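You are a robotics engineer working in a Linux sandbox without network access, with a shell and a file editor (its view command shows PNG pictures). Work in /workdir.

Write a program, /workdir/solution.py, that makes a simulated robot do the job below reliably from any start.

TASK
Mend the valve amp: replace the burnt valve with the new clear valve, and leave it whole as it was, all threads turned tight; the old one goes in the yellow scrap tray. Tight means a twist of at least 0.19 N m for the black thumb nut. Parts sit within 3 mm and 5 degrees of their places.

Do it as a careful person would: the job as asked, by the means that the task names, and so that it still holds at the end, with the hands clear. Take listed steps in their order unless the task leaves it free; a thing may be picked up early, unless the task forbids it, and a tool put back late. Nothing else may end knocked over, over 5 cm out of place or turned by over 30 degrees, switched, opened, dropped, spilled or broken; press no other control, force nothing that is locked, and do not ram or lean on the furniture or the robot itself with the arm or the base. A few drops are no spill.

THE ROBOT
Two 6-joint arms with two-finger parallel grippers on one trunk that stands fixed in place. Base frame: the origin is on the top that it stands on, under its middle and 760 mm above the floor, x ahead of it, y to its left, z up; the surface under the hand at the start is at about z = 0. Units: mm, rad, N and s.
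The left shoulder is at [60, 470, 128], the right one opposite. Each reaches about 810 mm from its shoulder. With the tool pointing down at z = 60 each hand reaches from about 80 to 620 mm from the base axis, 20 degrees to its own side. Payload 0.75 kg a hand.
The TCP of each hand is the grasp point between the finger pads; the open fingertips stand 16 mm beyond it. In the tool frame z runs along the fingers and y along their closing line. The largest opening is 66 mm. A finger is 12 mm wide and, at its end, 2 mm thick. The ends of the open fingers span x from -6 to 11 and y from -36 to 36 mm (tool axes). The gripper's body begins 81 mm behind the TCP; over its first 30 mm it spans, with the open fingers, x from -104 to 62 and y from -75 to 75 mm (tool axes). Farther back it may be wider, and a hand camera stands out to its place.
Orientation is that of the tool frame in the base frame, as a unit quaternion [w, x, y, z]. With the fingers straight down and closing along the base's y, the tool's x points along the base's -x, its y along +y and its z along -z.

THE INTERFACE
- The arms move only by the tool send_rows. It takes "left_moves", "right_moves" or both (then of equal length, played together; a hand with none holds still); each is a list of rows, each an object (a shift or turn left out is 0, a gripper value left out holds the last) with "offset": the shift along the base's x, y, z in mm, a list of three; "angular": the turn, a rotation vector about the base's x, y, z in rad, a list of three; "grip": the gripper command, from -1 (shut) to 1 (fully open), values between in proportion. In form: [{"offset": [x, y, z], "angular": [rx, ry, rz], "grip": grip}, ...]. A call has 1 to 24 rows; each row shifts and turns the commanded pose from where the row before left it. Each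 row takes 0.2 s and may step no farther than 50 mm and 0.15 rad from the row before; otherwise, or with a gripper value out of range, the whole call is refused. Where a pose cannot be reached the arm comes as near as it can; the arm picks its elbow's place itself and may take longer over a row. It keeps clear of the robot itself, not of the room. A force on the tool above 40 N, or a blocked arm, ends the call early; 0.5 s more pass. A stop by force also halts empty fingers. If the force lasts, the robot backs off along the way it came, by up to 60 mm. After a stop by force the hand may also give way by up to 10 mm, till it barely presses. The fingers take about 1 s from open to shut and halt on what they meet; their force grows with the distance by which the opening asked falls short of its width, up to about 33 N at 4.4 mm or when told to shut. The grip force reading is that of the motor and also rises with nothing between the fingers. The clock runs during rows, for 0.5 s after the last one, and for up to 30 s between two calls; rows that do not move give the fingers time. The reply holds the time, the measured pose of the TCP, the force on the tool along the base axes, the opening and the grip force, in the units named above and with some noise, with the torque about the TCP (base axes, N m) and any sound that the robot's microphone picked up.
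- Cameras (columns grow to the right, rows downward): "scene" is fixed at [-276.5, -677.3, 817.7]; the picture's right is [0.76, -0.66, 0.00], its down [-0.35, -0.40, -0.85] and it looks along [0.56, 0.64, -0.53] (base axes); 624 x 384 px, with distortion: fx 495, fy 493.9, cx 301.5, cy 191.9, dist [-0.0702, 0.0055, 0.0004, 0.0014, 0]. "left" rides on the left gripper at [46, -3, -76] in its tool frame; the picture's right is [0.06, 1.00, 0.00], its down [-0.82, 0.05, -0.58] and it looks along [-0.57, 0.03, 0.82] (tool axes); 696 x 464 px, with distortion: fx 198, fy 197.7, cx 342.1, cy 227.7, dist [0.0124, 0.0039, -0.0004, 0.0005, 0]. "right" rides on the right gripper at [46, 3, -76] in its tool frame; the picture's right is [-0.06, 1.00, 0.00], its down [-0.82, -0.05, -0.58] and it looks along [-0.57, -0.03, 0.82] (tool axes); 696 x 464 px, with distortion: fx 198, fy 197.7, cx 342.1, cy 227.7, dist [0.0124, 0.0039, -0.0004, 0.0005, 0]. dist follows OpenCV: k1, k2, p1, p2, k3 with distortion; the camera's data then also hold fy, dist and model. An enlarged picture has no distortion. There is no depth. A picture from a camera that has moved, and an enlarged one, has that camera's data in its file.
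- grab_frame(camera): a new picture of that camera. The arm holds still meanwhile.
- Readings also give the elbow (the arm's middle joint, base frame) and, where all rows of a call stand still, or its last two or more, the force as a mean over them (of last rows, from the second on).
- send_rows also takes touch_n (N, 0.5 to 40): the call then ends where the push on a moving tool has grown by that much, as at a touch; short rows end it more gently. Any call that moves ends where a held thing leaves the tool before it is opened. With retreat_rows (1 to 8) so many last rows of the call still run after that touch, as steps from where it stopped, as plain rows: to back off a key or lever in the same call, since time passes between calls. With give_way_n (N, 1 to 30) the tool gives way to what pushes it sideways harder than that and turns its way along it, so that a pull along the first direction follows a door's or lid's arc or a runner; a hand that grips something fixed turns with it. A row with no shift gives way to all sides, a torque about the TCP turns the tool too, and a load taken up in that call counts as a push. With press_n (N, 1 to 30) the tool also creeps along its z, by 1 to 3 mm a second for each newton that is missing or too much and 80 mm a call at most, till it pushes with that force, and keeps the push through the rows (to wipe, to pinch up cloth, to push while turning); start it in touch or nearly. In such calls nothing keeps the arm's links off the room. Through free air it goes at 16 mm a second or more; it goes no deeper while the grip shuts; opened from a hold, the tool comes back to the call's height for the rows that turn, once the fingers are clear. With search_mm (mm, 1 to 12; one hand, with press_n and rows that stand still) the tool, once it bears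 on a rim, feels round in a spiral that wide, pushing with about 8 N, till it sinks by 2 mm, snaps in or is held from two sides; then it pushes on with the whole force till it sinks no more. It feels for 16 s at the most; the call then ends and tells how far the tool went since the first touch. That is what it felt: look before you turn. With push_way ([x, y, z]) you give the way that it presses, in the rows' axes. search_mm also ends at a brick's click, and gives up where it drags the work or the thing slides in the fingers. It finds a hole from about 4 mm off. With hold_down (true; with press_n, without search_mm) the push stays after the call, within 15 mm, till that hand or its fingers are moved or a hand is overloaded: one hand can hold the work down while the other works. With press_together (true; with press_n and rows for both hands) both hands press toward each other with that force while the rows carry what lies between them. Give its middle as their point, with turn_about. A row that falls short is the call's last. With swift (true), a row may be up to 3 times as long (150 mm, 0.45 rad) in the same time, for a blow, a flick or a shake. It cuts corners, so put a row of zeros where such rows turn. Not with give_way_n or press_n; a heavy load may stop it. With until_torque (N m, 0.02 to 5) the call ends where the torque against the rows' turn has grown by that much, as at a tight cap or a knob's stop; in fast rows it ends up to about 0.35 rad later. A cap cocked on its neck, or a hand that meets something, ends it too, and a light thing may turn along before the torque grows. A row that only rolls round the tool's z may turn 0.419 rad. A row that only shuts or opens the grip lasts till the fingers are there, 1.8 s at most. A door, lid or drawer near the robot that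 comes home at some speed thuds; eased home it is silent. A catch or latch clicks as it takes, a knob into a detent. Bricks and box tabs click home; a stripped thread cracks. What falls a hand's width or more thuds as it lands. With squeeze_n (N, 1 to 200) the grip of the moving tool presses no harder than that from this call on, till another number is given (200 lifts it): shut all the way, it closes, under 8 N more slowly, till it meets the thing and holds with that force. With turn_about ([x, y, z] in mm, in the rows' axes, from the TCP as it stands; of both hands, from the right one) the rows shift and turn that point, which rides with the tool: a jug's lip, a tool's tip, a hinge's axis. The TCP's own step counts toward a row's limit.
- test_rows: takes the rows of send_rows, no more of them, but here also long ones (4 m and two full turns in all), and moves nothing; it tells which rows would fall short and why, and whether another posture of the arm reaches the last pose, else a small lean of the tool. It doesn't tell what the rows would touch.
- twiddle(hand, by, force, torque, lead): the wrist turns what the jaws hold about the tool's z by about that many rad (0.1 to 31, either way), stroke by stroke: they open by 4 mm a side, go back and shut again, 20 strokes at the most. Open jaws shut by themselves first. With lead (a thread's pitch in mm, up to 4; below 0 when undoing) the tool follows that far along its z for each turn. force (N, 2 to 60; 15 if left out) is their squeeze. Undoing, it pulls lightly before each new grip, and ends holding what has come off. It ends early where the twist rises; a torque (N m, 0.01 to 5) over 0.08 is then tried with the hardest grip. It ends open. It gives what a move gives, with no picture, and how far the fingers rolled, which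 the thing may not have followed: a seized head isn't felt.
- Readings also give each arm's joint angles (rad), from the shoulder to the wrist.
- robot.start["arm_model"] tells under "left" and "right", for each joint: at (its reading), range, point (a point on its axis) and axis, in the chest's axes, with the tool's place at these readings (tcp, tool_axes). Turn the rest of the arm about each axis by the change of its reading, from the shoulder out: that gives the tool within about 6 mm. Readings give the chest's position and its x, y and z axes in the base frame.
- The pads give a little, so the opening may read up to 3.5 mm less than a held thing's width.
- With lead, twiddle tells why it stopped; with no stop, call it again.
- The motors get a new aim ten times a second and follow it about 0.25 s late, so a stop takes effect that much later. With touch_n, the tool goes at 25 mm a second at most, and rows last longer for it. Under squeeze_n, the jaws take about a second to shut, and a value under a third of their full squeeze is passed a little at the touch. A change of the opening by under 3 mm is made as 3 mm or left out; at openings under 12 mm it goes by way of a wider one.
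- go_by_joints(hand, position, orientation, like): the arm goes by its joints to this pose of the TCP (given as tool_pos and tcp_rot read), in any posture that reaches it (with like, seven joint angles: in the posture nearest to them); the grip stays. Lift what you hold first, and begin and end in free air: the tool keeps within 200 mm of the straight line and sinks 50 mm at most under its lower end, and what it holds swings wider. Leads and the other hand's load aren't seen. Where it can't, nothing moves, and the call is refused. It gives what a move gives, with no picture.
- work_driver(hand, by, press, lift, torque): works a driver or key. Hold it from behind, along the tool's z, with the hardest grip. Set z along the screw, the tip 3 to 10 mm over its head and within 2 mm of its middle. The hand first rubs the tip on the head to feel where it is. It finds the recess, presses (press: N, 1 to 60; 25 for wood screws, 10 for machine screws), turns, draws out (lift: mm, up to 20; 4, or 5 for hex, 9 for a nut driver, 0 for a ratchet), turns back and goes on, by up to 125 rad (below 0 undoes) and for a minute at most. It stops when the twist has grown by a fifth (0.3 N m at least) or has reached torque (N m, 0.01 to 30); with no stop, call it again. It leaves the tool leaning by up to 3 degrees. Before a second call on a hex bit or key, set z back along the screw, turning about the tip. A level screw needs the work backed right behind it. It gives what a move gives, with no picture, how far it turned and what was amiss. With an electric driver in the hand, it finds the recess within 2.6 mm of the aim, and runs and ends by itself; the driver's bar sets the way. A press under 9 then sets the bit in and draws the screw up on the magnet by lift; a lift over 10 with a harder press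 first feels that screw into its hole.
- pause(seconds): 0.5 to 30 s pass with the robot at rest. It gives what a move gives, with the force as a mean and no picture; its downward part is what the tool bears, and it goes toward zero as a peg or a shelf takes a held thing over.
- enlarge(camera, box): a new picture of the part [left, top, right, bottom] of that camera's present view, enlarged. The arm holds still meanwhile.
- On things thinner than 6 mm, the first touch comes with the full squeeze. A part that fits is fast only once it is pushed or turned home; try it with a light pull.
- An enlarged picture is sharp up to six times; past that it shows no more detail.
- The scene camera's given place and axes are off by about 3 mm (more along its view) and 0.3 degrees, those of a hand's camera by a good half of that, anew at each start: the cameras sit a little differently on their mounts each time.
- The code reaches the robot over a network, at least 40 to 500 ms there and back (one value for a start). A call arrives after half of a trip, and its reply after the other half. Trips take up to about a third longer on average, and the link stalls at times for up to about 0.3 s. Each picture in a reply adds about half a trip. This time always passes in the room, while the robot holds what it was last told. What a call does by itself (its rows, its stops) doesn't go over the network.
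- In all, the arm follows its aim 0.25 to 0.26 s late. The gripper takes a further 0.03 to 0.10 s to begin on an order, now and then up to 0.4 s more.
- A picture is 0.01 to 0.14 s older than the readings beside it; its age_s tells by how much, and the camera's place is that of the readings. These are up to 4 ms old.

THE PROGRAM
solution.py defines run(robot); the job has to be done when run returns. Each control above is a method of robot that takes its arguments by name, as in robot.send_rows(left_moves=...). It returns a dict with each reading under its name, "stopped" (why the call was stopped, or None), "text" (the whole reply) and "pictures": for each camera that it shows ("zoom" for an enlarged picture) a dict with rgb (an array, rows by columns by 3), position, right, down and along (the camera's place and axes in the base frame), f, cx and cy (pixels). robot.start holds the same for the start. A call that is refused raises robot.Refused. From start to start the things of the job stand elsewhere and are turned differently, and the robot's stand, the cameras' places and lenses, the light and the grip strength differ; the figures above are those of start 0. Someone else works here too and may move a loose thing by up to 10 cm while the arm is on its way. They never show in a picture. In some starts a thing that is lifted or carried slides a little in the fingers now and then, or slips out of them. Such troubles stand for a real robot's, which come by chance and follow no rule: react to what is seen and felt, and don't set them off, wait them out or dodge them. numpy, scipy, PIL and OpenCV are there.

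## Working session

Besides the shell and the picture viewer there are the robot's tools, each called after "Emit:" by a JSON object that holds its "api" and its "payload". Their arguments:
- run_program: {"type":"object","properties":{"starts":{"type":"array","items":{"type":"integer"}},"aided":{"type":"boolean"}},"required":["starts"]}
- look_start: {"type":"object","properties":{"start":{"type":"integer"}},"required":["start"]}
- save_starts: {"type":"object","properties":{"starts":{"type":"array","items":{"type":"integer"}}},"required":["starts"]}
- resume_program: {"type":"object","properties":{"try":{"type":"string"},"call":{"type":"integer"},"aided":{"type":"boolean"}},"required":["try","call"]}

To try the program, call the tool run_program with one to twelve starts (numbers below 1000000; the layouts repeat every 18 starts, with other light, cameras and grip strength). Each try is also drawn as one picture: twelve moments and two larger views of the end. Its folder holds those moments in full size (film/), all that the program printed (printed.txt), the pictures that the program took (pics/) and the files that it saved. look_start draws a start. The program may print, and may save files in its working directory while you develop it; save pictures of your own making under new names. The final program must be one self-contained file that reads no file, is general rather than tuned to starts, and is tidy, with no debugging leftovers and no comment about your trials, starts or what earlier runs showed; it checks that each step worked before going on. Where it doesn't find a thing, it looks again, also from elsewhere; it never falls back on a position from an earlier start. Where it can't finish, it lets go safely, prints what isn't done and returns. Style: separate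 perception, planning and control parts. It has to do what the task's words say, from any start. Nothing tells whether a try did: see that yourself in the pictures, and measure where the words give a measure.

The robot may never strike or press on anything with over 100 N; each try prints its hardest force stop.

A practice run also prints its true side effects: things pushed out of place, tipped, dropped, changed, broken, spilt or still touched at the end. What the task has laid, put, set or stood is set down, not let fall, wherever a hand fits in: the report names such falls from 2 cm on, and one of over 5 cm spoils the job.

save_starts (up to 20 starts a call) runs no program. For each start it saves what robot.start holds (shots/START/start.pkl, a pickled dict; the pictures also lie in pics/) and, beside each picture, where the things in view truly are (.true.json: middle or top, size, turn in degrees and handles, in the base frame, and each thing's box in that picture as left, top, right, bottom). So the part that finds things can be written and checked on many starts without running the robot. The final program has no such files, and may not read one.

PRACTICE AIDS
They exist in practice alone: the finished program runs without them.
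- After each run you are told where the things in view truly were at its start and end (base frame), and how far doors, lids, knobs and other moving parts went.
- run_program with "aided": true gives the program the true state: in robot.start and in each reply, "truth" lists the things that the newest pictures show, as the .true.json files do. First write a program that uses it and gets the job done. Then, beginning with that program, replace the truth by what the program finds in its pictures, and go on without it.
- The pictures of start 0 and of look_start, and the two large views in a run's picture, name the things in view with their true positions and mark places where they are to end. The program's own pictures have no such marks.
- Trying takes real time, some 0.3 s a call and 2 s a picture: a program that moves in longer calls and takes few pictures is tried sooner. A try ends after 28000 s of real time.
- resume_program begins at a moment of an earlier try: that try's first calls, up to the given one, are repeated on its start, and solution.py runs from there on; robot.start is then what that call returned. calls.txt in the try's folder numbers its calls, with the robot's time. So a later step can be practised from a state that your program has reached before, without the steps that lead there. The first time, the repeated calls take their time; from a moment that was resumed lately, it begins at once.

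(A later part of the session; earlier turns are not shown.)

```bash
cd /workdir; cat src/p5_control.py; cat dev/mk.sh dev/lg.sh dev/dbg.py
```

```text
# ======================================================================================
# Control
# ======================================================================================

class Friction:
    """Learns how far each joint comes to rest off its order: its sag, plus its play in the way that it last went."""

    PLAY = np.array([4.5, 11.0, 9.0, 2.5, 2.5, 3.0]) * 1e-3
    SCATTER = np.array([2.0, 3.0, 3.0, 1.5, 1.5, 1.5]) * 1e-3
    CHANGE = np.array([0.005, 0.04, 0.03, 0.005, 0.02, 0.005])

    def __init__(self):
        self.state = np.column_stack([np.zeros(6), self.PLAY])
        self.cov = np.array([np.diag([0.015, 0.3 * play]) ** 2 for play in self.PLAY])

    def lag(self, way):
        return self.state[:, 0] + way * self.state[:, 1]

    def learn(self, lag, way, distance):
        for joint, (state, cov) in enumerate(zip(self.state, self.cov)):
            cov += np.diag([7e-4 + self.CHANGE[joint] * distance, self.PLAY[joint] * (0.02 + 0.2 * distance)]) ** 2
            if way[joint]:
                row = np.array([1, way[joint]])
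                gain = cov @ row / (row @ cov @ row + self.SCATTER[joint] ** 2)
                state += gain * (lag[joint] - row @ state)
                cov -= np.outer(gain, row @ cov)


class Arm:
    """Moves one hand to true poses, by way of the bench's estimate of the reading errors.

    The big joints stick and slip, so the last millimetres are made sideways by the wrist alone,
    and up and down by the shoulder alone.
    """

    SHOULDER, WRIST = [1], [3, 4, 5]
    STIFFNESS = np.array([120, 250, 260, np.inf, np.inf, np.inf])
    WRIST_RANGE = 2.85
    CAMERA_SHIFT = shift(-2.8)

    def __init__(self, robot, side):
        self.robot, self.side, self.chain = robot, side, Chain(robot.start, side)
        self.command = self.read_pose(robot.start)
        mount = inverse(self.command) @ Picture(robot.start["pictures"][side]).pose
        self.bench = Bench(self.chain, self.CAMERA_SHIFT @ mount)
        self.friction, self.trim = Friction(), np.zeros(6)
        self.take(robot.start)

    def read_pose(self, reply):
        return quaternion_frame(reply[self.side + "_tcp_rot"], reply[self.side + "_tool_pos"])

    def take(self, reply):
        rough = np.array(reply[self.side + "_joint angles"])[self.chain.live]
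        joints = self.chain.solve(self.read_pose(reply), rough)
        self.reply, self.opening = reply, reply[self.side + "_opening"]
        self.bench.follow(rough if joints is None else joints, self.opening)

    @property
    def joints(self):
        return self.bench.joints

    @property
    def pose(self):
        return self.bench.pose(self.bench.hand)

    @property
    def twist(self):
        """The torque against a roll that tightens, friction included."""
        return -self.command[:3, 2] @ self.reply[self.side + "_torque"]

    @property
    def push(self):
        return self.reply[self.side + "_wrist_force"][2]

    def heard(self, sound):
        return sound in str(self.reply.get("heard", ""))

    def sync(self):
        """Orders the present pose outright, so that the order is known exactly. Needs free air."""
        self.command = self.chain.forward(self.joints)[0]
        self.take(self.robot.go_by_joints(hand=self.side, position=self.command[:3, 3].tolist(),
                                          orientation=quaternion_of(self.command).tolist(),
                                          like=list(self.reply[self.side + "_joint angles"])))

    def lag(self):
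        orders = self.chain.solve(self.command, self.joints)
        return None if orders is None else orders - self.joints

    def rows_to(self, orders, least=1):
        rows, last = [], self.command
        for joints in orders:
            pose = self.chain.forward(joints)[0]
            step, last = gap(last, pose), pose
            count = int(np.ceil(max(norm(step[:3]) / 48, norm(step[3:]) / 0.145, least)))
            rows += [{"offset": (step[:3] / count).tolist(), "angular": (step[3:] / count).tolist()}] * count
        return rows

    def send(self, rows, **options):
        """Plays the rows; True if they ran to their end."""
        for first in range(0, len(rows), 24):
            batch = rows[first:first + 24]
            self.take(self.robot.send_rows(**{self.side + "_moves": batch}, **options))
            if self.reply["stopped"]:
                self.command = self.read_pose(self.reply)
                return False
            for row in batch:
                self.command = moved(self.command, np.r_[row.get("offset", (0, 0, 0)), row.get("angular", (0, 0, 0))])
        return True

    def drive(self, path, free=True):
        """Goes through these joint readings. In free air, the miss at the end teaches the joints' friction."""
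        before, anchor, way, orders = self.joints, self.joints, np.zeros(6), []
        for joints in path:
            if not self.chain.allows(joints):
                raise Trouble("a pose is out of the arm's reach")
            going = abs(joints - anchor) > 8e-4
            way, anchor = np.where(going, np.sign(joints - anchor), way), np.where(going, joints, anchor)
            orders.append(joints + self.friction.lag(way))
        self.trim = np.zeros(6)
        if not self.send(self.rows_to(orders, 2 / len(orders))):
            return False
        if free and self.lag() is not None:
            self.friction.learn(self.lag(), way, norm((self.joints - before)[:3]))
        return True

    def follow(self, poses, free=True):
        path = [self.joints]
        for pose in poses:
            path.append(self.bench.joints_for(pose, path[-1]))
            if path[-1] is None:
                raise Trouble("a pose is out of the arm's reach")
        return self.drive(path[1:], free)

    def glide(self, goal, step, free=True):
        """Goes straight to the goal, by this many mm a row."""
        start = self.pose
        way = gap(start, goal)
        count = int(np.ceil(max(norm(way[:3]) / step, norm(way[3:]) / 0.1, 1)))
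        return self.follow([moved(start, way * k / count) for k in range(1, count + 1)], free)

    def fine_steps(self, goal, tip):
        """The turns of shoulder and of wrist that bring a tool point to its place, and how far each moves it."""
        pose, twists = self.chain.forward(self.joints)
        twists[:3] += np.cross(twists[3:].T, apply(pose, tip)).T
        task, used = twists[[0, 1, 2, 5]] * np.c_[[1, 1, 1, 60]], self.SHOULDER + self.WRIST
        joints = self.bench.joints_for(goal, self.joints)
        if joints is None:
            raise Trouble("a pose is out of the arm's reach")
        step = np.zeros(6)
        step[used] = np.linalg.solve(task[:, used], task @ (joints - self.joints))
        shoulder = step * np.isin(range(6), self.SHOULDER)
        return shoulder, norm(task @ shoulder), step - shoulder, norm(task @ (step - shoulder))

    def settle(self, goal, tolerance, tip=(0, 0, 0), above=0.0):
        """Brings a tool point to its place at the goal, or so far above it that the shoulder alone takes it there."""
        shoulder, _, _, _ = self.fine_steps(goal, tip)
        lift = self.fine_steps(raised(goal, above), tip)[0] - shoulder
        for _ in range(3):
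            shoulder, _, wrist, _ = self.fine_steps(goal, tip)
            rest = self.bench.joints_for(goal, self.joints) - self.joints - shoulder - wrist
            if norm(rest[[0, 2]]) < 0.009:
                break
            self.drive([self.joints + shoulder + wrist + rest + lift])
        for _ in range(5):
            shoulder, _, wrist, beside = self.fine_steps(goal, tip)
            high = abs(self.pose[2, 3] - goal[2, 3] - above) > 1 + above / 5
            if beside < tolerance and not high:
                break
            self.drive([self.joints + wrist + high * (shoulder + lift)])

    def sink(self, depth):
        """Lowers the hand slowly by the shoulder alone."""
        shoulder = self.fine_steps(raised(self.pose, -depth), (0, 0, 0))[0]
        return self.drive([self.joints + shoulder * share for share in np.linspace(0, 1, 2 + int(depth / 1.5))[1:]], False)

    def bear(self, line, force):
        """Pushes down with this force (pulls up with a negative one) while keeping to the line of a pose."""
        joints = self.bench.joints_for(raised(line, self.pose[2, 3] - line[2, 3]), self.joints)
        if joints is None:
            raise Trouble("a pose is out of the arm's reach")
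        self.trim = (self.trim + 0.8 * (joints - self.joints)) if force else np.zeros(6)
        give = self.chain.torques(joints, -force * UP) / self.STIFFNESS
        return self.send(self.rows_to([joints + self.friction.lag(0) + self.trim + give], 2))

    def relax(self):
        """Takes all push off the hand where it is."""
        return self.bear(self.pose, 0)

    def roll(self, angle, step=0.41, **options):
        """Rolls about the tool's axis, positive to tighten."""
        count = int(np.ceil(abs(angle) / step))
        return self.send([{"angular": (self.command[:3, 2] * angle / count).tolist()}] * count, **options)

    def roll_to(self, wrist, **options):
        return abs(self.joints[5] - wrist) < 0.02 or self.roll(self.joints[5] - wrist, **options)

    def grip(self, opening, **options):
        return self.send([{"grip": float(np.clip(opening / 33 - 1, -1, 1))}], **options)

    def picture(self):
        self.whole = Picture(self.robot.grab_frame(camera=self.side)["pictures"][self.side])
        return self.whole

    def close_up(self, point, zoom=3.0):
        """An enlarged picture round a point of the view, of which a whole picture has just been taken."""
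        half = self.whole.size / zoom / 2
        pixel = self.whole.project(apply(inverse(self.bench.pose(self.bench.camera)), point))
        centre = np.clip(pixel, half, self.whole.size - half)
        box = [int(v) for v in (*(centre - half), *(centre + half))]
        picture = Picture(self.robot.enlarge(camera=self.side, box=box)["pictures"]["zoom"])
        picture.lens = frame(self.whole.pose[:3, :3].T @ picture.pose[:3, :3])
        return picture
#!/bin/bash
# mk.sh [-c checkpoint.pkl] [-s last step] [-x experiment]
cd /workdir
cat src/p*.py dev/dbg.py > dev/S.py; cp dev/S.py solution.py
while getopts c:s:x: o; do case $o in
c) python - "$OPTARG" >> solution.py <<'P'
import sys,base64,zlib
print("CK=zlib.decompress(base64.b64decode('%s'))"%base64.b64encode(zlib.compress(open(sys.argv[1],'rb').read())).decode())
P
;;
s) echo "STOP_AFTER=$OPTARG" >> solution.py;;
x) cat dev/$OPTARG.py >> solution.py;;
esac; done
python -m py_compile solution.py
#!/bin/bash
# lg.sh RUN [width]
awk '/^      lag/{printf " |%s", substr($0,10); next} /^   (bear|turned|T )/{printf " /%s", $0; next} {printf "\n%s", $0}' /workdir/runs/$1/log.txt | sed 's/  */ /g' | cut -c1-${2:-220}


# ---------------------------------------------------------------- development only
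import pickle, base64, zlib, time, io, traceback
from PIL import Image
np.set_printoptions(precision=2,suppress=True,linewidth=170)
class Log:
    f=None; n=0; truth=None; job=None; save=True
def log(*a):
    if Log.f is None: Log.f=open('log.txt','w')
    print(*a,file=Log.f,flush=True)
def six(T): return np.r_[T[:3,3],np.degrees(rotvec(T[:3,:3]))]
def tsix(T): return np.r_[T[:3,3],np.degrees(rotvec(T[:3,:3]@pointing_down((0,0,0),yaw_of(T))[:3,:3].T))[:2],np.degrees(yaw_of(T))]
def dsix(d): return np.r_[d[:3],np.degrees(d[3:])]
def fm(v,p=1): return '['+' '.join(('%.*f'%(p,x)) for x in v)+']'
class Spy:
    def __init__(s,robot,first=0): s.r=robot; s.start=robot.start; s.Refused=robot.Refused; Log.n=first; Log.truth=robot.start.get('truth')
    def __getattr__(s,name):
        f=getattr(s.r,name)
        def call(**k):
            r=f(**k); Log.n+=1
            if r.get('truth'): Log.truth=r['truth']
            if name not in('grab_frame','enlarge'):
                side='right' if 'right_moves' in k or k.get('hand')=='right' else 'left'
                rows=k.get(side+'_moves'); a=name
                if rows:
                    a='%dr %s %.2f'%(len(rows),fm(np.sum([w.get('offset',[0,0,0]) for w in rows],0)),np.sum([w.get('angular',[0,0,0]) for w in rows],0)[2])
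                    if 'grip' in rows[0]: a+=' g%.0f'%((rows[0]['grip']+1)*33)
                    a+=''.join(' %s=%s'%(x,y) for x,y in k.items() if not x.endswith('_moves'))
                log('#%d'%Log.n,a,'t',r.get('t'),'p',fm(r[side+'_tool_pos']),'J6 %.3f'%r[side+'_joint angles'][6],'F',fm(r[side+'_wrist_force']),'T',fm(r[side+'_torque'],2),'op',r.get(side+'_opening'),r.get(side+'_grip_force'),
                    ('STOP '+r['stopped'][:110]) if r['stopped'] else '',{x:y for x,y in r.items() if x not in KNOWN and not x.startswith(('left_','right_','left joints','right joints','stopped'))} or '')
            return r
        return call
KNOWN={'stopped','text','t','chest position','chest axes','pictures','truth','taken'}
def draw(fit,fn=None,k=1):
    im=np.clip(fit.picture.rgb,0,255).astype(np.uint8)
    if k!=1: im=cv2.resize(im,None,fx=k,fy=k,interpolation=cv2.INTER_CUBIC)
    lay=fit.world.layout(fit.state)
    for e in fit.edges:
        err,_,noise=fit.misfit(e,lay); uv=e.pixels+err[:,None]*e.normals
        for a,g in zip(uv,e.found&(abs(err)<2*noise)):
            x,y=np.round((a+.5)*k-.5).astype(int); im[max(y,0):y+2,max(x,0):x+2]=(0,255,0) if g else (255,0,255)
    if fn: Image.fromarray(im).save(fn)
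    return im
G=globals()
class Pk(pickle.Pickler):
    def persistent_id(s,o):
        if isinstance(o,Spy): return '@robot'
        if isinstance(o,type) and G.get(o.__name__) is o and o.__module__==Body.__module__: return o.__name__
        for n in('BOARD','AMP','GUARD','NUT','VALVE','TRAY'):
            if o is G[n]: return n
def dumps(o):
    b=io.BytesIO(); Pk(b).dump(o); return b.getvalue()
def loads(data,robot=None):
    class U(pickle.Unpickler):
        def persistent_load(s,n): return robot if n=='@robot' else G[n]
    return U(io.BytesIO(data)).load()
def save_look(world,pic,tag=''):
    if not Log.save: return
    name='L%03d%s'%(Log.n,tag)
    Image.fromarray(pic.rgb.astype(np.uint8)).save(name+'.png',compress_level=1)
    open(name+'.pkl','wb').write(dumps(dict(world=world,truth=Log.truth,pic={k:v for k,v in pic.__dict__.items() if k!='rgb'})))
def load_look(name):
    d=loads(open(name+'.pkl','rb').read()); p=Picture.__new__(Picture); p.__dict__.update(d['pic']); p.rgb=np.array(Image.open(name+'.png').convert('RGB'),np.float32); p.truth=d['truth']
    return d['world'],p
def checkpoint(job,step):
    a=job.arm; r,w=a.reply,getattr(a,'whole',None); a.reply={k:v for k,v in r.items() if k!='pictures'}; a.whole=None
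    open('ck%03d.pkl'%Log.n,'wb').write(dumps(dict(job=job,n=Log.n,step=step))); a.reply,a.whole=r,w
def short(b,w): return {'thumb nut':'nut%d'%(b is w.nuts[1]),'fitted valve':'v%d'%(b is w.valves[1]),'burnt valve':'burnt','new valve':'new'}.get(b.name,b.name)
def truth(*names):
    for t in (Log.truth or []):
        if any(n in t['name'] for n in names): log('   T',t['name'],t.get('centre',t.get('top')),t.get('yaw'),t.get('tilt'))
def instrument():
    def after(cls,name,report,before=None):
        f=getattr(cls,name)
        def g(s,*a,**k):
            m=before(s,*a) if before else None
            r=f(s,*a,**k); report(s,m,r,*a); return r
        setattr(cls,name,g)
    def pre(w,pic,*a):
        save_look(w,pic); return w.pose(w.hand,w.amp)
    def post(w,h0,fit,pic):
        held=[b for b in w.parts if b.parent is w.hand]
        log('#%d look'%Log.n,' '.join('%s:%d/%.2f'%(short(b,w),*fit.agreement(b)) for b in w.parts if fit.agreement(b)[0]>7),'| hand',fm(tsix(w.pose(w.hand,w.amp))),'corr',fm(dsix(gap(h0,w.pose(w.hand,w.amp)))),
            *(('| held',fm(six(w.pose(held[0],w.amp))),'grip',fm(tsix(w.pose(w.hand,held[0])))) if held else ()))
        if held:
            p=w.pose(held[0])[:3,3]; c=[t for t in (Log.truth or []) if held[0].name.split()[-1] in t['name'] and 'centre' in t and 'amp' not in t['name']]
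            if c: t=min(c,key=lambda t: norm(np.array(t['centre'][:2])-p[:2])); log('   T',t['name'],t['centre'],t['yaw'],t['tilt'])
    after(Bench,'update',post,pre)
    after(Bench,'discover',lambda w,m,r,p: log('   discover',r,fm(six(w.pose(w.board))),fm(six(w.pose(w.amp,w.board))),fm(np.degrees(w.state[:6]))),lambda w,p: save_look(w,p,'d'))
    after(Bench,'find_tray',lambda w,m,r,p: log('   tray',r,'%.2f'%w.score,fm(six(w.pose(w.tray,w.board)))))
    after(Bench,'gloss',lambda w,m,r,p,v: log('   gloss',short(v,w),r),lambda w,p,v: save_look(w,p,'g'))
    after(Bench,'filling',lambda w,m,r,p: log('   filling',r))
    after(Arm,'settle',lambda a,m,r,goal,tol,tip=(0,0,0),*k: log('   settled',fm(dsix(gap(a.pose,goal))),'beside %.2f'%a.fine_steps(goal,tip)[3],'sag',fm(a.friction.state[:,0]*1e3,0),'play',fm(a.friction.state[:,1]*1e3,0)))
    after(Arm,'send',lambda a,m,r,*k: log('      lag',fm(a.lag()*1e3,0)))
    after(Arm,'bear',lambda a,m,r,line,force: log('   bear',force,fm(dsix(gap(a.pose,line)))))
    after(Worker,'offset',lambda w,m,r,b,seat: log('   offset',short(b,w.bench),'%.1f %.1f %.1f'%(r[0],r[1],r[2]/DEG)))
    for n in('travel','reach','lift','release','park','insert','regrip'):
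        for cls in(Worker,Job):
            if n in cls.__dict__: after(cls,n,lambda *a: None,lambda *a,n=n: log('-',n))
    after(Job,'turn_nut',lambda j,m,r,*a: log('   turned %.3f twist %.2f'%(r,j.arm.twist)))
    steps=Job.steps
    def numbered(job):
        Log.job=job
        def wrap_step(i,name,f):
            def g():
                log('== STEP',i,name,'call',Log.n); checkpoint(job,i)
                if i>STOP_AFTER: raise SystemError('stop')
                try: f()
                except Trouble as e: log('!! TROUBLE',type(e).__name__,e); raise
            return g
        return [(n,wrap_step(i,n,f)) for i,(n,f) in enumerate(steps(job))][Log.first:]
    Job.steps=numbered
Log.first=0; STOP_AFTER=99; CK=None; EXPERIMENT=None
plain_run=run
def run(robot):
    instrument(); t0=time.process_time()
    if CK:
        spy=Spy(robot); d=loads(CK,spy); Log.n=d['n']; Log.first=d['step']; job=d['job']
        if 'left_tool_pos' in robot.start: job.arm.reply=robot.start
        Job.__new__=lambda cls,r: job; Job.__init__=lambda s,r: None
    else: spy=Spy(robot)
    try:
        if EXPERIMENT: EXPERIMENT(job if CK else Job(spy))
        else: plain_run(spy)
    except SystemError: pass
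    except Exception: log(traceback.format_exc()); print(traceback.format_exc()[-600:])
    log('cpu',time.process_time()-t0)
```

```bash
cd /workdir; cat src/p3_perception.py src/p3_search.py
```

```text
# ======================================================================================
# Perception
# ======================================================================================

def brightness(rgb):
    return rgb.sum(-1) + 45.0


CUES = {
    "blue": lambda c: 3 * (c[..., 2] - c[..., 0]) / brightness(c),
    "warm": lambda c: 3 * (c[..., 0] - c[..., 2]) / brightness(c),
    "red": lambda c: 3 * (c[..., 0] - (c[..., 1] + c[..., 2]) / 2) / brightness(c),
    "light": lambda c: np.log(brightness(c)),
    "dark": lambda c: -np.log(brightness(c)),
}


HUES = {"red": (0, 13, 0.4, 0.1), "blue": (210, 30, 0.2, 0.08), "warm": (45, 23, 0.1, 0.15),
        "yellow": (56, 10, 0.45, 0.3), "glaring": (0, 180, -1, 0.97)}


class Picture:
    """One picture with its lens. Points are given in the camera's own frame."""

    def __init__(self, data):
        self.rgb = np.asarray(data["rgb"], np.float32)
        self.size = np.array(self.rgb.shape[1::-1])
        self.focal = np.array([data["f"], data.get("fy", data["f"])])
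        self.centre = np.array([data["cx"], data["cy"]])
        self.dist = np.array(data.get("dist", np.zeros(5)), float)
        self.pose = axes_frame([data["right"], data["down"], data["along"]], data["position"])
        self.lens = np.eye(4)

    def project(self, points):
        depth = np.maximum(points[..., 2], 1.0)
        x, y = points[..., 0] / depth, points[..., 1] / depth
        k1, k2, p1, p2, k3 = self.dist
        r2 = np.minimum(x * x + y * y, 6.0)
        gain = 1 + r2 * (k1 + r2 * (k2 + r2 * k3))
        bent = np.stack([x * gain + 2 * p1 * x * y + p2 * (r2 + 2 * x * x),
                         y * gain + 2 * p2 * x * y + p1 * (r2 + 2 * y * y)], -1)
        return bent * self.focal + self.centre

    def shows(self, points, border=4):
        pixels = self.project(points)
        inside = np.all((pixels > border) & (pixels < self.size - 1 - border), axis=-1)
        return inside & (points[..., 2] > 15)

    def colours(self, pixels):
        pixels = pixels.astype(np.float32)
        return cv2.remap(self.rgb, pixels[..., 0], pixels[..., 1], cv2.INTER_LINEAR,
                         borderMode=cv2.BORDER_REPLICATE)

    def mask(self, colour):
        """Where the picture has this colour: by hue and its width, least saturation and value."""
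        hue, saturation, value = cv2.split(cv2.cvtColor(cv2.GaussianBlur(self.rgb, (0, 0), 0.8) / 255,
                                                        cv2.COLOR_RGB2HSV))
        centre, width, least_saturation, least_value = HUES[colour]
        return (abs(wrap(hue - centre, 360)) < width) & (saturation > least_saturation) & (value > least_value)

    def find_edges(self, pixels, normals, cue, reach):
        """Searches along each outward normal; gives the way to the best edge, and its strength."""
        steps = np.arange(-reach - 4, reach + 4.01, 0.5)
        lines = pixels[:, None] + steps[:, None] * normals[:, None]
        along = normals[:, None, ::-1] * (-1, 1)
        profile = sum(self.colours(lines + k * along) for k in (-1, 0, 1)) / 3
        change = 2 * gaussian_filter1d(profile, 1.5, axis=1, order=1)
        if cue == "any":
            strength = 1.7 * norm(change, axis=2) / gaussian_filter1d(brightness(profile), 3, axis=1)
        else:
            strength = -2 * gaussian_filter1d(CUES[cue](profile), 2, axis=1, order=1)
        rows = np.arange(len(pixels))
        best = 8 + np.argmax((strength * np.exp(-0.35 * (steps / reach) ** 2))[:, 8:-8], axis=1)
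        slope = np.einsum("nsc,nc->ns", change, profile[rows, best + 4] - profile[rows, best - 4])
        near = best[:, None] + np.arange(-3, 4)
        peak = near[rows, np.argmax(slope[rows[:, None], near], axis=1)]
        before, at, after = (slope[rows, peak + k] for k in (-1, 0, 1))
        fraction = np.clip(0.5 * (before - after) / np.minimum(before - 2 * at + after, -1e-6), -1, 1)
        return steps[peak] + 0.5 * fraction, strength[rows, best]


class Body:
    """A rigid thing whose pose is estimated, relative to the thing that carries it."""

    def __init__(self, name, solids, slot):
        self.name, self.solids, self.slot = name, solids, slot
        self.parent, self.seat, self.located = None, np.eye(4), False


class World:
    """One Kalman filter over the arm's reading errors, the camera's mount and all parts' poses."""

    JOINT_ERROR = np.array([1.5, 1.5, 1.5, 2.5, 2.5, 3.0]) * DEG
    HAND_ERROR = np.array([0.7, 0.7, 0.7, 0.4 * DEG, 0.4 * DEG, 0.4 * DEG])
    MOUNT_ERROR = np.array([1.2, 1.2, 1.2, 0.2 * DEG, 0.2 * DEG, 0.2 * DEG])

    def __init__(self, chain, mount):
        self.chain, self.joints, self.opening = chain, chain.zero, 66.0
        self.roll = mount[0, 0]
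        self.state, self.cov = np.zeros(6), np.diag(self.JOINT_ERROR ** 2)
        self.bodies = []
        self.hand, self.camera = self.add("hand", []), self.add("camera", [])
        self.put(self.hand, None, np.eye(4), self.HAND_ERROR)
        self.put(self.camera, self.hand, mount, self.MOUNT_ERROR)

    def add(self, name, solids):
        body = Body(name, solids, slice(len(self.state), len(self.state) + 6))
        self.state, self.cov = np.pad(self.state, (0, 6)), np.pad(self.cov, (0, 6))
        self.bodies.append(body)
        return body

    @property
    def parts(self):
        return [body for body in self.bodies if body.solids and body.located]

    def put(self, body, parent, seat, doubt):
        """Starts a body's estimate anew, at this pose on this parent."""
        body.parent, body.seat, body.located = parent, seat, True
        self.state[body.slot] = self.cov[body.slot] = self.cov[:, body.slot] = 0
        self.loosen(body, doubt)

    def hand_over(self, body, parent, doubt):
        self.put(body, parent, self.pose(body, parent), doubt)

    def loosen(self, body, doubt):
        self.cov[body.slot, body.slot] += np.diag(np.square(doubt))

    def follow(self, joints, opening):
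        """Takes new joint readings; what was known of the hand's local error fades as it moves."""
        kept, slot = np.exp(-norm(joints - self.joints) / 0.3), self.hand.slot
        self.joints, self.opening = joints, opening
        self.state[slot] *= kept
        self.cov[slot] *= kept
        self.cov[:, slot] *= kept
        self.loosen(self.hand, self.HAND_ERROR * np.sqrt(1 - kept ** 2))

    def layout(self, state):
        """Each body's pose, and how it moves with the state."""
        result = {None: (np.eye(4), np.zeros((6, len(state))))}

        def place(body):
            if body not in result:
                base, sway = place(body.parent)
                sway = sway.copy()
                if body is self.hand:
                    base, sway[:, :6] = self.chain.forward(self.joints + state[:6])
                pose = base @ body.seat @ small(state[body.slot])
                sway[:, body.slot] = twist_map(frame((base @ body.seat)[:3, :3], pose[:3, 3]))
                result[body] = pose, sway
            return result[body]

        for body in self.bodies:
            place(body)
        return result

    def pose(self, body, on=None):
        layout = self.layout(self.state)
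        return inverse(layout[on][0]) @ layout[body][0]

    def joints_for(self, pose, near):
        """The joint readings at which the hand truly has this pose, or None."""
        offsets = self.state[:6]
        joints = self.chain.solve(pose @ inverse(small(self.state[self.hand.slot])), near + offsets)
        return None if joints is None else joints - offsets

    def behind_fingers(self, points):
        """Which points (camera frame) lie behind the fingers, at their present opening."""
        x, y = np.moveaxis(points[..., :2] / np.maximum(points[..., 2:], 1.0), -1, 0)
        across, down = abs(x + self.roll * y), y - self.roll * x + 0.228
        tip = self.opening * 0.0052
        return (down > -0.04 + 0.08 * (across - tip)) & (across > tip * (1 + 1.08 * np.maximum(down, 0)) - 0.035)


class Edges:
    """Points on a solid's outline (in its body's frame), and where the picture shows them."""

    def __init__(self, body, solid, points, pixels, normals, found):
        self.body, self.solid, self.points = body, solid, points
        self.pixels, self.normals, self.found = pixels, normals, found


class Fit:
    """Brings the outlines of the parts onto the edges in a picture of the hand's camera."""

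    SPACING = 6.0

    def __init__(self, world, picture):
        self.world, self.picture = world, picture
        self.state, self.cov, self.edges = world.state, world.cov, []

    def outline(self, solid, to_view):
        """Evenly spread points of a solid's silhouette, with their pixels and outward normals."""
        corners = apply(to_view, solid.points)
        if corners[:, 2].max() < 15:
            return None
        eye = inverse(to_view)[:3, 3]
        towards = solid.points - eye
        if solid.planes is None:
            if eye[2] < solid.points[0, 2] + 1:
                return None
            axis = np.array([0, 0, -1.0])
        else:
            axis = -solid.planes[np.argmax(solid.planes @ np.r_[eye, 1]), :3]
        if (towards @ axis).min() < 1:
            return None
        side = np.cross(axis, np.eye(3)[np.argmin(abs(axis))])
        flat = towards @ np.column_stack([side, np.cross(axis, side)]) / (towards @ axis)[:, None]
        ring = solid.points[ConvexHull(flat).vertices]
        ring = np.vstack([ring, ring[:1]])
        run = np.r_[0, np.cumsum(norm(np.diff(ring, axis=0), axis=1))]
        depth = max(norm(towards, axis=1).min(), 60.0)
        count = int(np.clip(run[-1] * self.picture.focal[0] / depth / self.SPACING, 12, 260))
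        at = (np.arange(count) + 0.5) * run[-1] / count
        points, ahead, behind = (np.column_stack([np.interp(at + d, run, c, period=run[-1]) for c in ring.T])
                                 for d in (0, 0.4 * run[-1] / count, -0.4 * run[-1] / count))
        straight = norm(ahead - behind, axis=1) > 0.77 * run[-1] / count
        keep = straight & self.picture.shows(apply(to_view, points))
        pixels, ahead, behind = (self.picture.project(apply(to_view, p[keep])) for p in (points, ahead, behind))
        normals = (ahead - behind)[:, ::-1] * (1, -1)
        return points[keep], pixels, normals / (norm(normals, axis=1, keepdims=True) + 1e-9)

    def hidden(self, points, layout, own=None, margin=0.0):
        """Which of these points (base frame) the fingers or other solids hide from the camera."""
        camera = layout[self.world.camera][0]
        result = self.world.behind_fingers(apply(inverse(camera), points))
        for body in self.world.parts:
            to_body = inverse(layout[body][0])
            eye, ends = apply(to_body, camera[:3, 3]), apply(to_body, points)
            length = norm(ends - eye, axis=1)
            for solid in body.solids:
                if solid is own or solid.planes is None:
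                    continue
                height = solid.planes @ np.r_[eye, 1] - margin
                rate = (ends - eye) @ solid.planes[:, :3].T
                cross = -height / np.where(abs(rate) < 1e-9, 1e-9, rate)
                enters = np.where(rate < 0, cross, 0).max(1)
                leaves = np.where(rate >= 0, cross, np.inf).min(1)
                result |= (enters < leaves) & (enters < 1 - (1.5 + 2 * margin) / length)
        return result

    def match(self, reach):
        """Looks for the edges of all solids that can't be mistaken within this reach (pixels)."""
        layout = self.world.layout(self.state)
        to_camera = inverse(layout[self.world.camera][0] @ self.picture.lens)
        self.edges, drawn = [], []
        for body in self.world.parts:
            to_view = to_camera @ layout[body][0]
            for solid in body.solids:
                depth = norm(apply(to_view, solid.points.mean(0)))
                if solid.cue and reach <= max(2.5, solid.clear * self.picture.focal[0] / depth):
                    outline = self.outline(solid, to_view)
                    if outline and len(outline[0]):
                        drawn.append((body, solid, *outline))
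        if not drawn:
            return
        everything = np.vstack([apply(layout[body][0], points) for body, _, points, _, _ in drawn])
        seen = np.split(~self.hidden(everything, layout), np.cumsum([len(d[2]) for d in drawn])[:-1])
        for (body, solid, points, pixels, normals), keep in zip(drawn, seen):
            if keep.any():
                way, strength = self.picture.find_edges(pixels[keep], normals[keep], solid.cue, reach)
                self.edges.append(Edges(body, solid, points[keep], pixels[keep] + way[:, None] * normals[keep],
                                        normals[keep], strength > 0.04))

    def misfit(self, edges, layout):
        """The misfit in pixels, its change with the state, and the misfit that is to be expected."""
        (pose, sway), (camera, camera_sway) = layout[edges.body], layout[self.world.camera]
        camera = camera @ self.picture.lens
        points = apply(pose, edges.points)
        seen = apply(inverse(camera), points)
        error = np.sum((self.picture.project(seen) - edges.pixels) * edges.normals, axis=1)
        scale = self.picture.focal[0] / seen[:, 2:]
        pull = scale * np.column_stack([edges.normals, -np.sum(edges.normals * seen[:, :2], axis=1) / seen[:, 2]])
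        pull = pull @ camera[:3, :3].T
        slope = np.hstack([pull, np.cross(points, pull)]) @ (sway - camera_sway)
        return error, slope, np.hypot(0.35, 0.15 * norm(pull, axis=1))

    def solve(self, reach):
        prior, cov = self.world.state, self.world.cov
        for _ in range(4 if self.edges else 0):
            layout = self.world.layout(self.state)
            error, slope, noise = map(np.concatenate, zip(*(self.misfit(e, layout) for e in self.edges)))
            noise = np.maximum(noise, reach / 8)
            weight = np.concatenate([e.found for e in self.edges]) / (1 + (error / noise) ** 2) / (3 * noise) ** 2
            information = slope.T @ (slope * weight[:, None])
            self.cov = np.linalg.solve(np.eye(len(prior)) + cov @ information, cov)
            self.state = prior + self.cov @ (slope.T @ (weight * (slope @ (self.state - prior) - error)))

    def doubt(self):
        """The angle by which the least certain part may lie off its expected place in the view."""
        layout, angles = self.world.layout(self.state), [1.2 * DEG]
        camera, camera_sway = layout[self.world.camera]
        for body in self.world.parts:
            pose, sway = layout[body]
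            sway, way = sway - camera_sway, pose[:3, 3] - camera[:3, 3]
            sway = np.cross((sway[:3] + np.cross(sway[3:].T, pose[:3, 3]).T).T, way / (way @ way))
            angles.append(2 * np.sqrt(np.trace(sway.T @ self.cov @ sway)))
        return min(max(angles), 6 * DEG)

    def track(self):
        """Fits from coarse to fine."""
        reach = self.doubt() * self.picture.focal[0]
        while True:
            self.match(max(round(reach), 2))
            self.solve(reach)
            if reach < 1.5:
                return self
            reach *= 0.55

    def agreement(self, *bodies):
        """How many outline points of these bodies are in view, and the share that lies on edges."""
        layout, good = self.world.layout(self.state), [np.zeros(0)]
        for edges in self.edges:
            if edges.body in bodies:
                error, _, noise = self.misfit(edges, layout)
                good.append(edges.found & (abs(error) < 2 * noise))
        good = np.concatenate(good)
        return len(good), good.sum() / max(len(good), 1)

    def shows(self, body, share=0.55):
        count, good = self.agreement(body)
        return count >= 12 and good >= share

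    def score(self, *bodies):
        count, good = self.agreement(*bodies)
        return count * (good - 0.4)

    def accept(self):
        self.world.state, self.world.cov = self.state.copy(), (self.cov + self.cov.T) / 2


class Plan:
    """A level slice of the room around a point, as one picture shows it."""

    def __init__(self, picture, camera, centre, reach, cell, blocked=None):
        steps = np.arange(-reach, reach + 0.1, cell)
        self.cell, self.points = cell, centre + np.stack(np.meshgrid(steps, steps, [0.0]), -1)[:, :, 0]
        seen = apply(inverse(camera @ picture.lens), self.points)
        self.pixels = picture.project(seen).astype(np.float32)
        self.valid = picture.shows(seen, 0)
        if blocked:
            self.valid &= ~blocked(self.points.reshape(-1, 3)).reshape(self.valid.shape)

    def of(self, image):
        values = cv2.remap(image.astype(np.float32), self.pixels[..., 0], self.pixels[..., 1], cv2.INTER_LINEAR)
        return values * self.valid

    def within(self, pose, half):
        return np.all(abs(apply(inverse(pose), self.points)[..., :2]) < half, axis=-1)

    def find(self, values, half, band, count=1):
        """The best places for a rectangle (or a disc, given one radius) high in value, with a low band round it."""
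        size = int((norm(half) + band) / self.cell)
        grid = np.stack(np.meshgrid(*[np.arange(-size, size + 1) * self.cell] * 2), -1)
        yaws = np.arange(0, np.pi, 3 * DEG) if len(half) == 2 else [0.0]
        scores = []
        for yaw in yaws:
            local = abs(grid @ rot((0, 0, yaw))[:2, :2]) if len(half) == 2 else norm(grid, axis=-1, keepdims=True)
            outside = (local - half).max(-1)
            kernel = ((outside < 0) * 2.0 - (outside < band)) / (outside < 0).sum()
            scores.append(cv2.filter2D(values.astype(np.float32), -1, kernel, borderType=cv2.BORDER_CONSTANT))
        turns, best = np.argmax(scores, axis=0), np.max(scores, axis=0)
        places = []
        for _ in range(count):
            at = np.unravel_index(np.argmax(best), best.shape)
            places.append((float(best[at]), upright(self.points[at], yaws[turns[at]])))
            best[norm(self.points - self.points[at], axis=-1) < min(half)] = -np.inf
        return places


def find_mat(picture, camera, blocked=None):
    """The pose of the blue mat, up to a half turn, or None."""
    plan = Plan(picture, camera, (300, 0, MAT_HEIGHT), 750, 6, blocked)
    blue = plan.of(picture.mask("blue"))
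    score, pose = plan.find(blue, MAT_HALF, 60)[0]
    return pose if score > 0.08 else None


class Bench(World):
    """The world of this job: a board with the amp, a spare valve and the scrap tray on it."""

    def __init__(self, chain, mount):
        super().__init__(chain, mount)
        self.board, self.amp = self.add("board", BOARD), self.add("amp", AMP)
        self.guard, self.tray = self.add("guard", GUARD), self.add("tray", TRAY)
        self.nuts = [self.add("thumb nut", NUT) for _ in STUDS]
        self.valves = [self.add("fitted valve", VALVE) for _ in SOCKETS]
        self.spare = self.add("new valve", VALVE)

    def plan(self, picture, centre, reach, cell, behind_parts=False):
        layout = self.layout(self.state)
        camera = layout[self.camera][0]

        def blocked(points):
            if behind_parts:
                return Fit(self, picture).hidden(points, layout, margin=2.0)
            return self.behind_fingers(apply(inverse(camera), points))

        return Plan(picture, camera, centre, reach, cell, blocked)

    def update(self, picture):
        """Follows all located parts in a new picture."""
        for body in self.parts:
            if body.parent is self.hand:
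                self.loosen(body, spread(0.5, 0.5, 1.0, 0.5 * (body is self.guard)))
            elif body in (self.board, self.amp):
                self.loosen(body, spread(0.15, 0, 0, 0.03))
        fit = Fit(self, picture).track()
        fit.accept()
        return fit

    def choose(self, picture, guesses, judged):
        """Tries each guess, a list of arguments for put, and keeps the one that fits the picture best."""
        before, trials = (self.state.copy(), self.cov.copy()), []
        for guess in guesses:
            self.state, self.cov = before[0].copy(), before[1].copy()
            for placing in guess:
                self.put(*placing)
            fit = Fit(self, picture).track()
            trials.append((fit.score(*judged), fit, guess))
        _, fit, guess = max(trials, key=lambda trial: trial[0])
        self.state, self.cov = before
        for placing in guess:
            self.put(*placing)
        return fit

    def find_amp(self, picture, mat):
        """The pose of the red chassis on or at this mat, up to a half turn, or None."""
        plan = self.plan(picture, mat[:3, 3] + CHASSIS_HEIGHT * UP, 420, 3)
        red = plan.of(picture.mask("red")) * plan.within(mat, np.add(MAT_HALF, 30))
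        score, pose = plan.find(red, CHASSIS_HALF, 25)[0]
        return raised(pose, -CHASSIS_HEIGHT) if score > 0.08 else None

    def discover(self, picture):
        """Locates the board and the whole amp in a view from above. True if they are seen beyond doubt."""
        camera = self.pose(self.camera)
        mat = find_mat(picture, camera, lambda points: self.behind_fingers(apply(inverse(camera), points)))
        amp = None if mat is None else self.find_amp(picture, mat)
        if amp is None:
            return False
        fitted = [(self.guard, self.amp, shift(*GUARD_AT, GUARD_HEIGHT), spread(0.5, 0.05, 0.05, 0.25)),
                  (self.spare, self.board, shift(*BLOCK_AT, BLOCK_HEIGHT), spread(0.5, 0.1))]
        fitted += [(nut, self.amp, shift(*at, GUARD_HEIGHT), spread(0.1, 0.1)) for nut, at in zip(self.nuts, STUDS)]
        fitted += [(valve, self.amp, shift(*at, SOCKET_HEIGHT), spread(0.1, 0.2, 0.3))
                   for valve, at in zip(self.valves, SOCKETS)]
        turns = [upright((0, 0, 0), yaw) for yaw in (0, np.pi)]
        guesses = [[(self.board, None, mat @ first, spread(30, 2, 0.1, 4)),
                    (self.amp, self.board, inverse(mat @ first) @ amp @ second, spread(12, 0.1, 0.03, 3)), *fitted]
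                   for first in turns for second in turns]
        fit = self.choose(picture, guesses, [self.board, self.amp, self.guard, self.spare])
        if not (fit.shows(self.board, 0.65) and fit.shows(self.amp) and fit.shows(self.guard, 0.65)):
            for body in self.parts:
                body.located = False
            return False
        fit.accept()
        return True

    def find_tray(self, picture):
        """Locates the tray, if most of it is in view. Off the mat, only a pure yellow tells it from wood."""
        self.tray.located, board = False, self.pose(self.board)
        plan = self.plan(picture, board[:3, 3] + 15 * UP, 440, 3.5, behind_parts=True)
        yellow = np.where(plan.within(board, MAT_HALF), plan.of(picture.mask("warm") | picture.mask("glaring") & ~picture.mask("blue")),
                          plan.of(picture.mask("yellow")) * plan.within(board, np.add(MAT_HALF, 130)))
        score, pose = plan.find(yellow, TRAY_HALF, 20)[0]
        if score > 0.5:
            seat = inverse(board) @ raised(pose, -15)
            self.put(self.tray, self.board, raised(seat, self.levels(seat)[-1]), spread(0, 0))
        self.score = score
        return self.tray.located

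    def levels(self, seat):
        """The heights over the mat at which a thing may rest, at this place of the board."""
        return [0.0] if np.all(abs(seat[:2, 3]) < MAT_HALF) else [0.0, -MAT_HEIGHT]

    def confirm(self, body, fit, share):
        body.located = fit.shows(body, share)
        if body.located:
            fit.accept()
        return body.located

    def gloss(self, picture, valve):
        """How strongly the top of a valve mirrors the room: a good valve's does, a burnt one's is dull."""
        pose = inverse(self.pose(self.camera) @ picture.lens) @ self.pose(valve)
        dome = lathe([(radius, VALVE_HEIGHT - 0.03 * radius ** 2) for radius in np.arange(3, 12.1, 0.5)])
        points = apply(pose, dome).reshape(-1, 32, 3)
        if not picture.shows(points).all():
            return None
        light = CUES["light"](picture.colours(picture.project(points)))
        return float(np.mean(abs(light[2:] - light[:-2])) + np.mean(abs(light - np.roll(light, 1, axis=1))))

    def filling(self, picture):
        """The share of the tray's floor that something dark covers."""
        tray = self.pose(self.tray)
        plan = self.plan(picture, tray[:3, 3] + (TRAY_FLOOR + 12) * UP, 70, 2)
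        light = plan.of(picture.rgb.max(-1))[plan.within(tray, np.subtract(TRAY_HALF, 8)) & plan.valid]
        return float(np.mean(light < 0.35 * np.percentile(light, 70))) if len(light) else 0.0
```

```bash
cd /workdir; bash dev/lg.sh 031_start17 200 | tail -32; cat runs/031_start17/printed.txt; ls runs/031_start17 | grep -v '^L' | head -30
```

```text
#249 2r [-1.0 1.5 -4.3] 0.00 t 341.7 p [241.4 114.0 124.3] J6 -0.213 F [2.8 -2.1 19.3] T [-0.27 -0.14 -0.04] op 27.4 33.4 {'heard': 'snap'} | [4 25 23 3 8 6] / bear 32 [0.1 -0.7 -0.7 -0.6 0.1 0.2]
#250 2r [0.6 -1.7 -0.3] 0.00 t 342.7 p [241.2 114.3 124.3] J6 -0.211 F [1.3 -1.8 22.9] T [0.25 -0.11 -0.03] op 27.4 32.8 | [2 23 25 8 -7 5] / bear 28 [0.3 -1.0 -0.7 -0.4 0.2 0.2]
#251 2r [6.7 -10.6 26.4] -0.00 t 343.6 p [241.2 114.2 124.3] J6 -0.211 F [-0.5 2.9 4.1] T [0.26 0.00 0.02] op 27.4 33.1 | [-2 -13 -17 8 -6 1] / bear 0 [0.3 -0.9 -0.7 -0.4 0.2 0.2]
#252 look board:13/1.00 amp:138/0.73 v1:65/0.91 new:56/0.75 | hand [-24.7 -35.9 114.5 0.7 0.8 -75.2] corr [0.0 0.0 -0.0 -0.0 -0.0 -0.0] | held [-25.4 -35.0 63.3 0.8 0.1 -0.2] grip [0.6 -0.2 51.2 -0.0 
- release
#253 2r [-0.3 0.9 -0.0] -0.00 t 344.9 p [241.2 114.2 124.3] J6 -0.211 F [0.3 1.1 2.7] T [0.11 0.06 -0.04] op 27.4 32.8 | [1 -13 -16 2 -2 2] / bear 0 [0.0 0.0 0.0 0.0 0.0 0.0]
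#254 1r [0.0 0.0 0.0] 0.00 g46 t 345.9 p [241.6 113.9 124.3] J6 -0.211 F [-0.1 1.1 -1.5] T [0.02 0.07 0.01] op 46.4 0.2 | [1 -12 -18 4 2 4]
#255 8r [0.6 -0.3 65.9] 0.00 t 348.1 p [242.6 111.8 185.2] J6 -0.211 F [-0.1 0.0 -2.2] T [-0.04 -0.02 0.02] op 46.4 0.0 | [0 -23 -19 3 0 3]
#256 look board:38/0.87 amp:157/0.75 v1:46/0.78 new:52/0.56 | hand [-23.6 -38.0 175.4 0.1 0.3 -75.3] corr [0.0 0.0 0.0 0.0 -0.0 0.2]
#257 look board:37/0.78 amp:309/0.85 v1:15/0.33 new:179/0.94 | hand [-23.7 -38.0 175.6 0.2 0.4 -75.4] corr [-0.1 -0.0 0.1 0.1 0.1 -0.0]
 offset new 0.2 1.2 0.2
== STEP 8 put the guard back call 257
- reach
- travel
#258 17r [21.9 237.3 -137.1] 1.31 t 352.7 p [264.4 345.8 63.9] J6 0.564 F [-0.1 -0.5 1.9] T [-0.01 0.03 -0.02] op 46.4 0.1 | [-6 -1 4 3 -9 -0]
#259 1r [0.0 0.0 0.0] 0.00 g66 t 353.9 p [264.1 346.0 62.4] J6 0.564 F [-0.5 -0.6 0.6] T [-0.03 -0.02 0.03] op 65.9 0.0 | [-5 -5 1 2 -5 1]
#260 look board:35/0.91 amp:31/0.90 guard:350/0.97 nut0:54/0.96 nut1:10/0.80 | hand [-1.6 194.3 52.1 0.3 0.2 -0.2] corr [0.4 -0.2 0.2 0.0 -0.0 -0.0]
#261 2r [-0.8 -0.3 -16.9] -0.00 t 355.2 p [263.4 346.4 46.5] J6 0.564 F [0.4 -0.8 2.6] T [0.05 0.01 0.00] op 65.9 0.1 | [-9 -2 3 12 -10 -8]
#262 4r [0.2 -0.3 -18.3] 0.00 t 356.6 p [262.8 345.5 29.7] J6 0.562 F [0.8 -1.1 1.7] T [0.04 0.03 0.03] op 65.9 0.0 | [-8 7 -0 5 -10 -11]
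#263 look board:32/0.91 amp:16/1.00 guard:445/0.97 nut0:64/0.95 | hand [-2.7 193.9 18.9 -0.4 -0.1 0.3] corr [-0.1 -0.2 -0.3 0.0 0.1 -0.1]
#264 2r [5.8 -3.0 6.1] -0.01 t 357.9 p [264.5 346.6 28.9] J6 0.560 F [0.9 0.9 -2.3] T [-0.08 -0.02 0.02] op 65.9 0.1 | [-4 -13 -9 8 -11 -5]
 settled [-0.5 -0.5 -0.2 -0.1 0.4 0.3] beside 0.70 sag [-4 -9 -10 7 -8 -5] play [4 12 11 2 3 3]
#265 1r [0.0 0.0 0.0] 0.00 g0 squeeze_n=28 t 359.5 p [265.5 345.8 30.5] J6 0.562 F [-0.1 1.5 -0.2] T [-0.06 0.05 -0.05] op 47.5 25.7 | [-3 -6 -10 4 -7 -3]
- lift
#266 2r [4.5 -3.0 11.6] 0.00 t 360.5 p [266.8 344.7 38.0] J6 0.562 F [-2.0 -0.5 -4.8] T [0.00 -0.09 0.04] op 47.5 26.1 | [-5 -14 -18 8 -7 -5]
#267 2r [0.6 -0.6 22.9] -0.00 t 361.5 p [268.5 343.8 60.7] J6 0.560 F [-0.5 -0.2 -4.3] T [-0.02 -0.06 0.03] op 47.5 26.2 | [-3 -13 -18 6 -4 -5]
#268 look board:23/0.96 amp:34/0.91 guard:430/0.95 nut0:54/0.93 nut1:16/0.88 | hand [2.7 192.2 50.4 -1.0 -1.9 -0.2] corr [-0.1 -0.0 0.4 -0.0 0.0 0.1] | held [1.4 192.1 43.5 -1.4 -0.2 90.0] grip [0.0 -
- insert
- travel
#269 5r [-3.0 2.5 146.0] 0.01 t 363.3 p [269.6 343.7 162.6] J6 0.550 F [-0.5 -0.7 -2.3] T [-0.02 -0.03 0.02] op 18.7 0.1 STOP stopped in row 4 (left hand): the held thing left the tool; the commanded 
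!! TROUBLE Trouble the arm met something on its way
cpu 15.325636014
Stopped: the arm met something on its way. Not done: put the guard back; screw the first thumb nut tight; screw the second thumb nut tight; take the hand away.
calls.txt
ck000.pkl
ck004.pkl
ck085.pkl
ck158.pkl
ck180.pkl
ck184.pkl
ck205.pkl
ck215.pkl
ck257.pkl
film
film.png
log.txt
pics
printed.txt
solution.py
```

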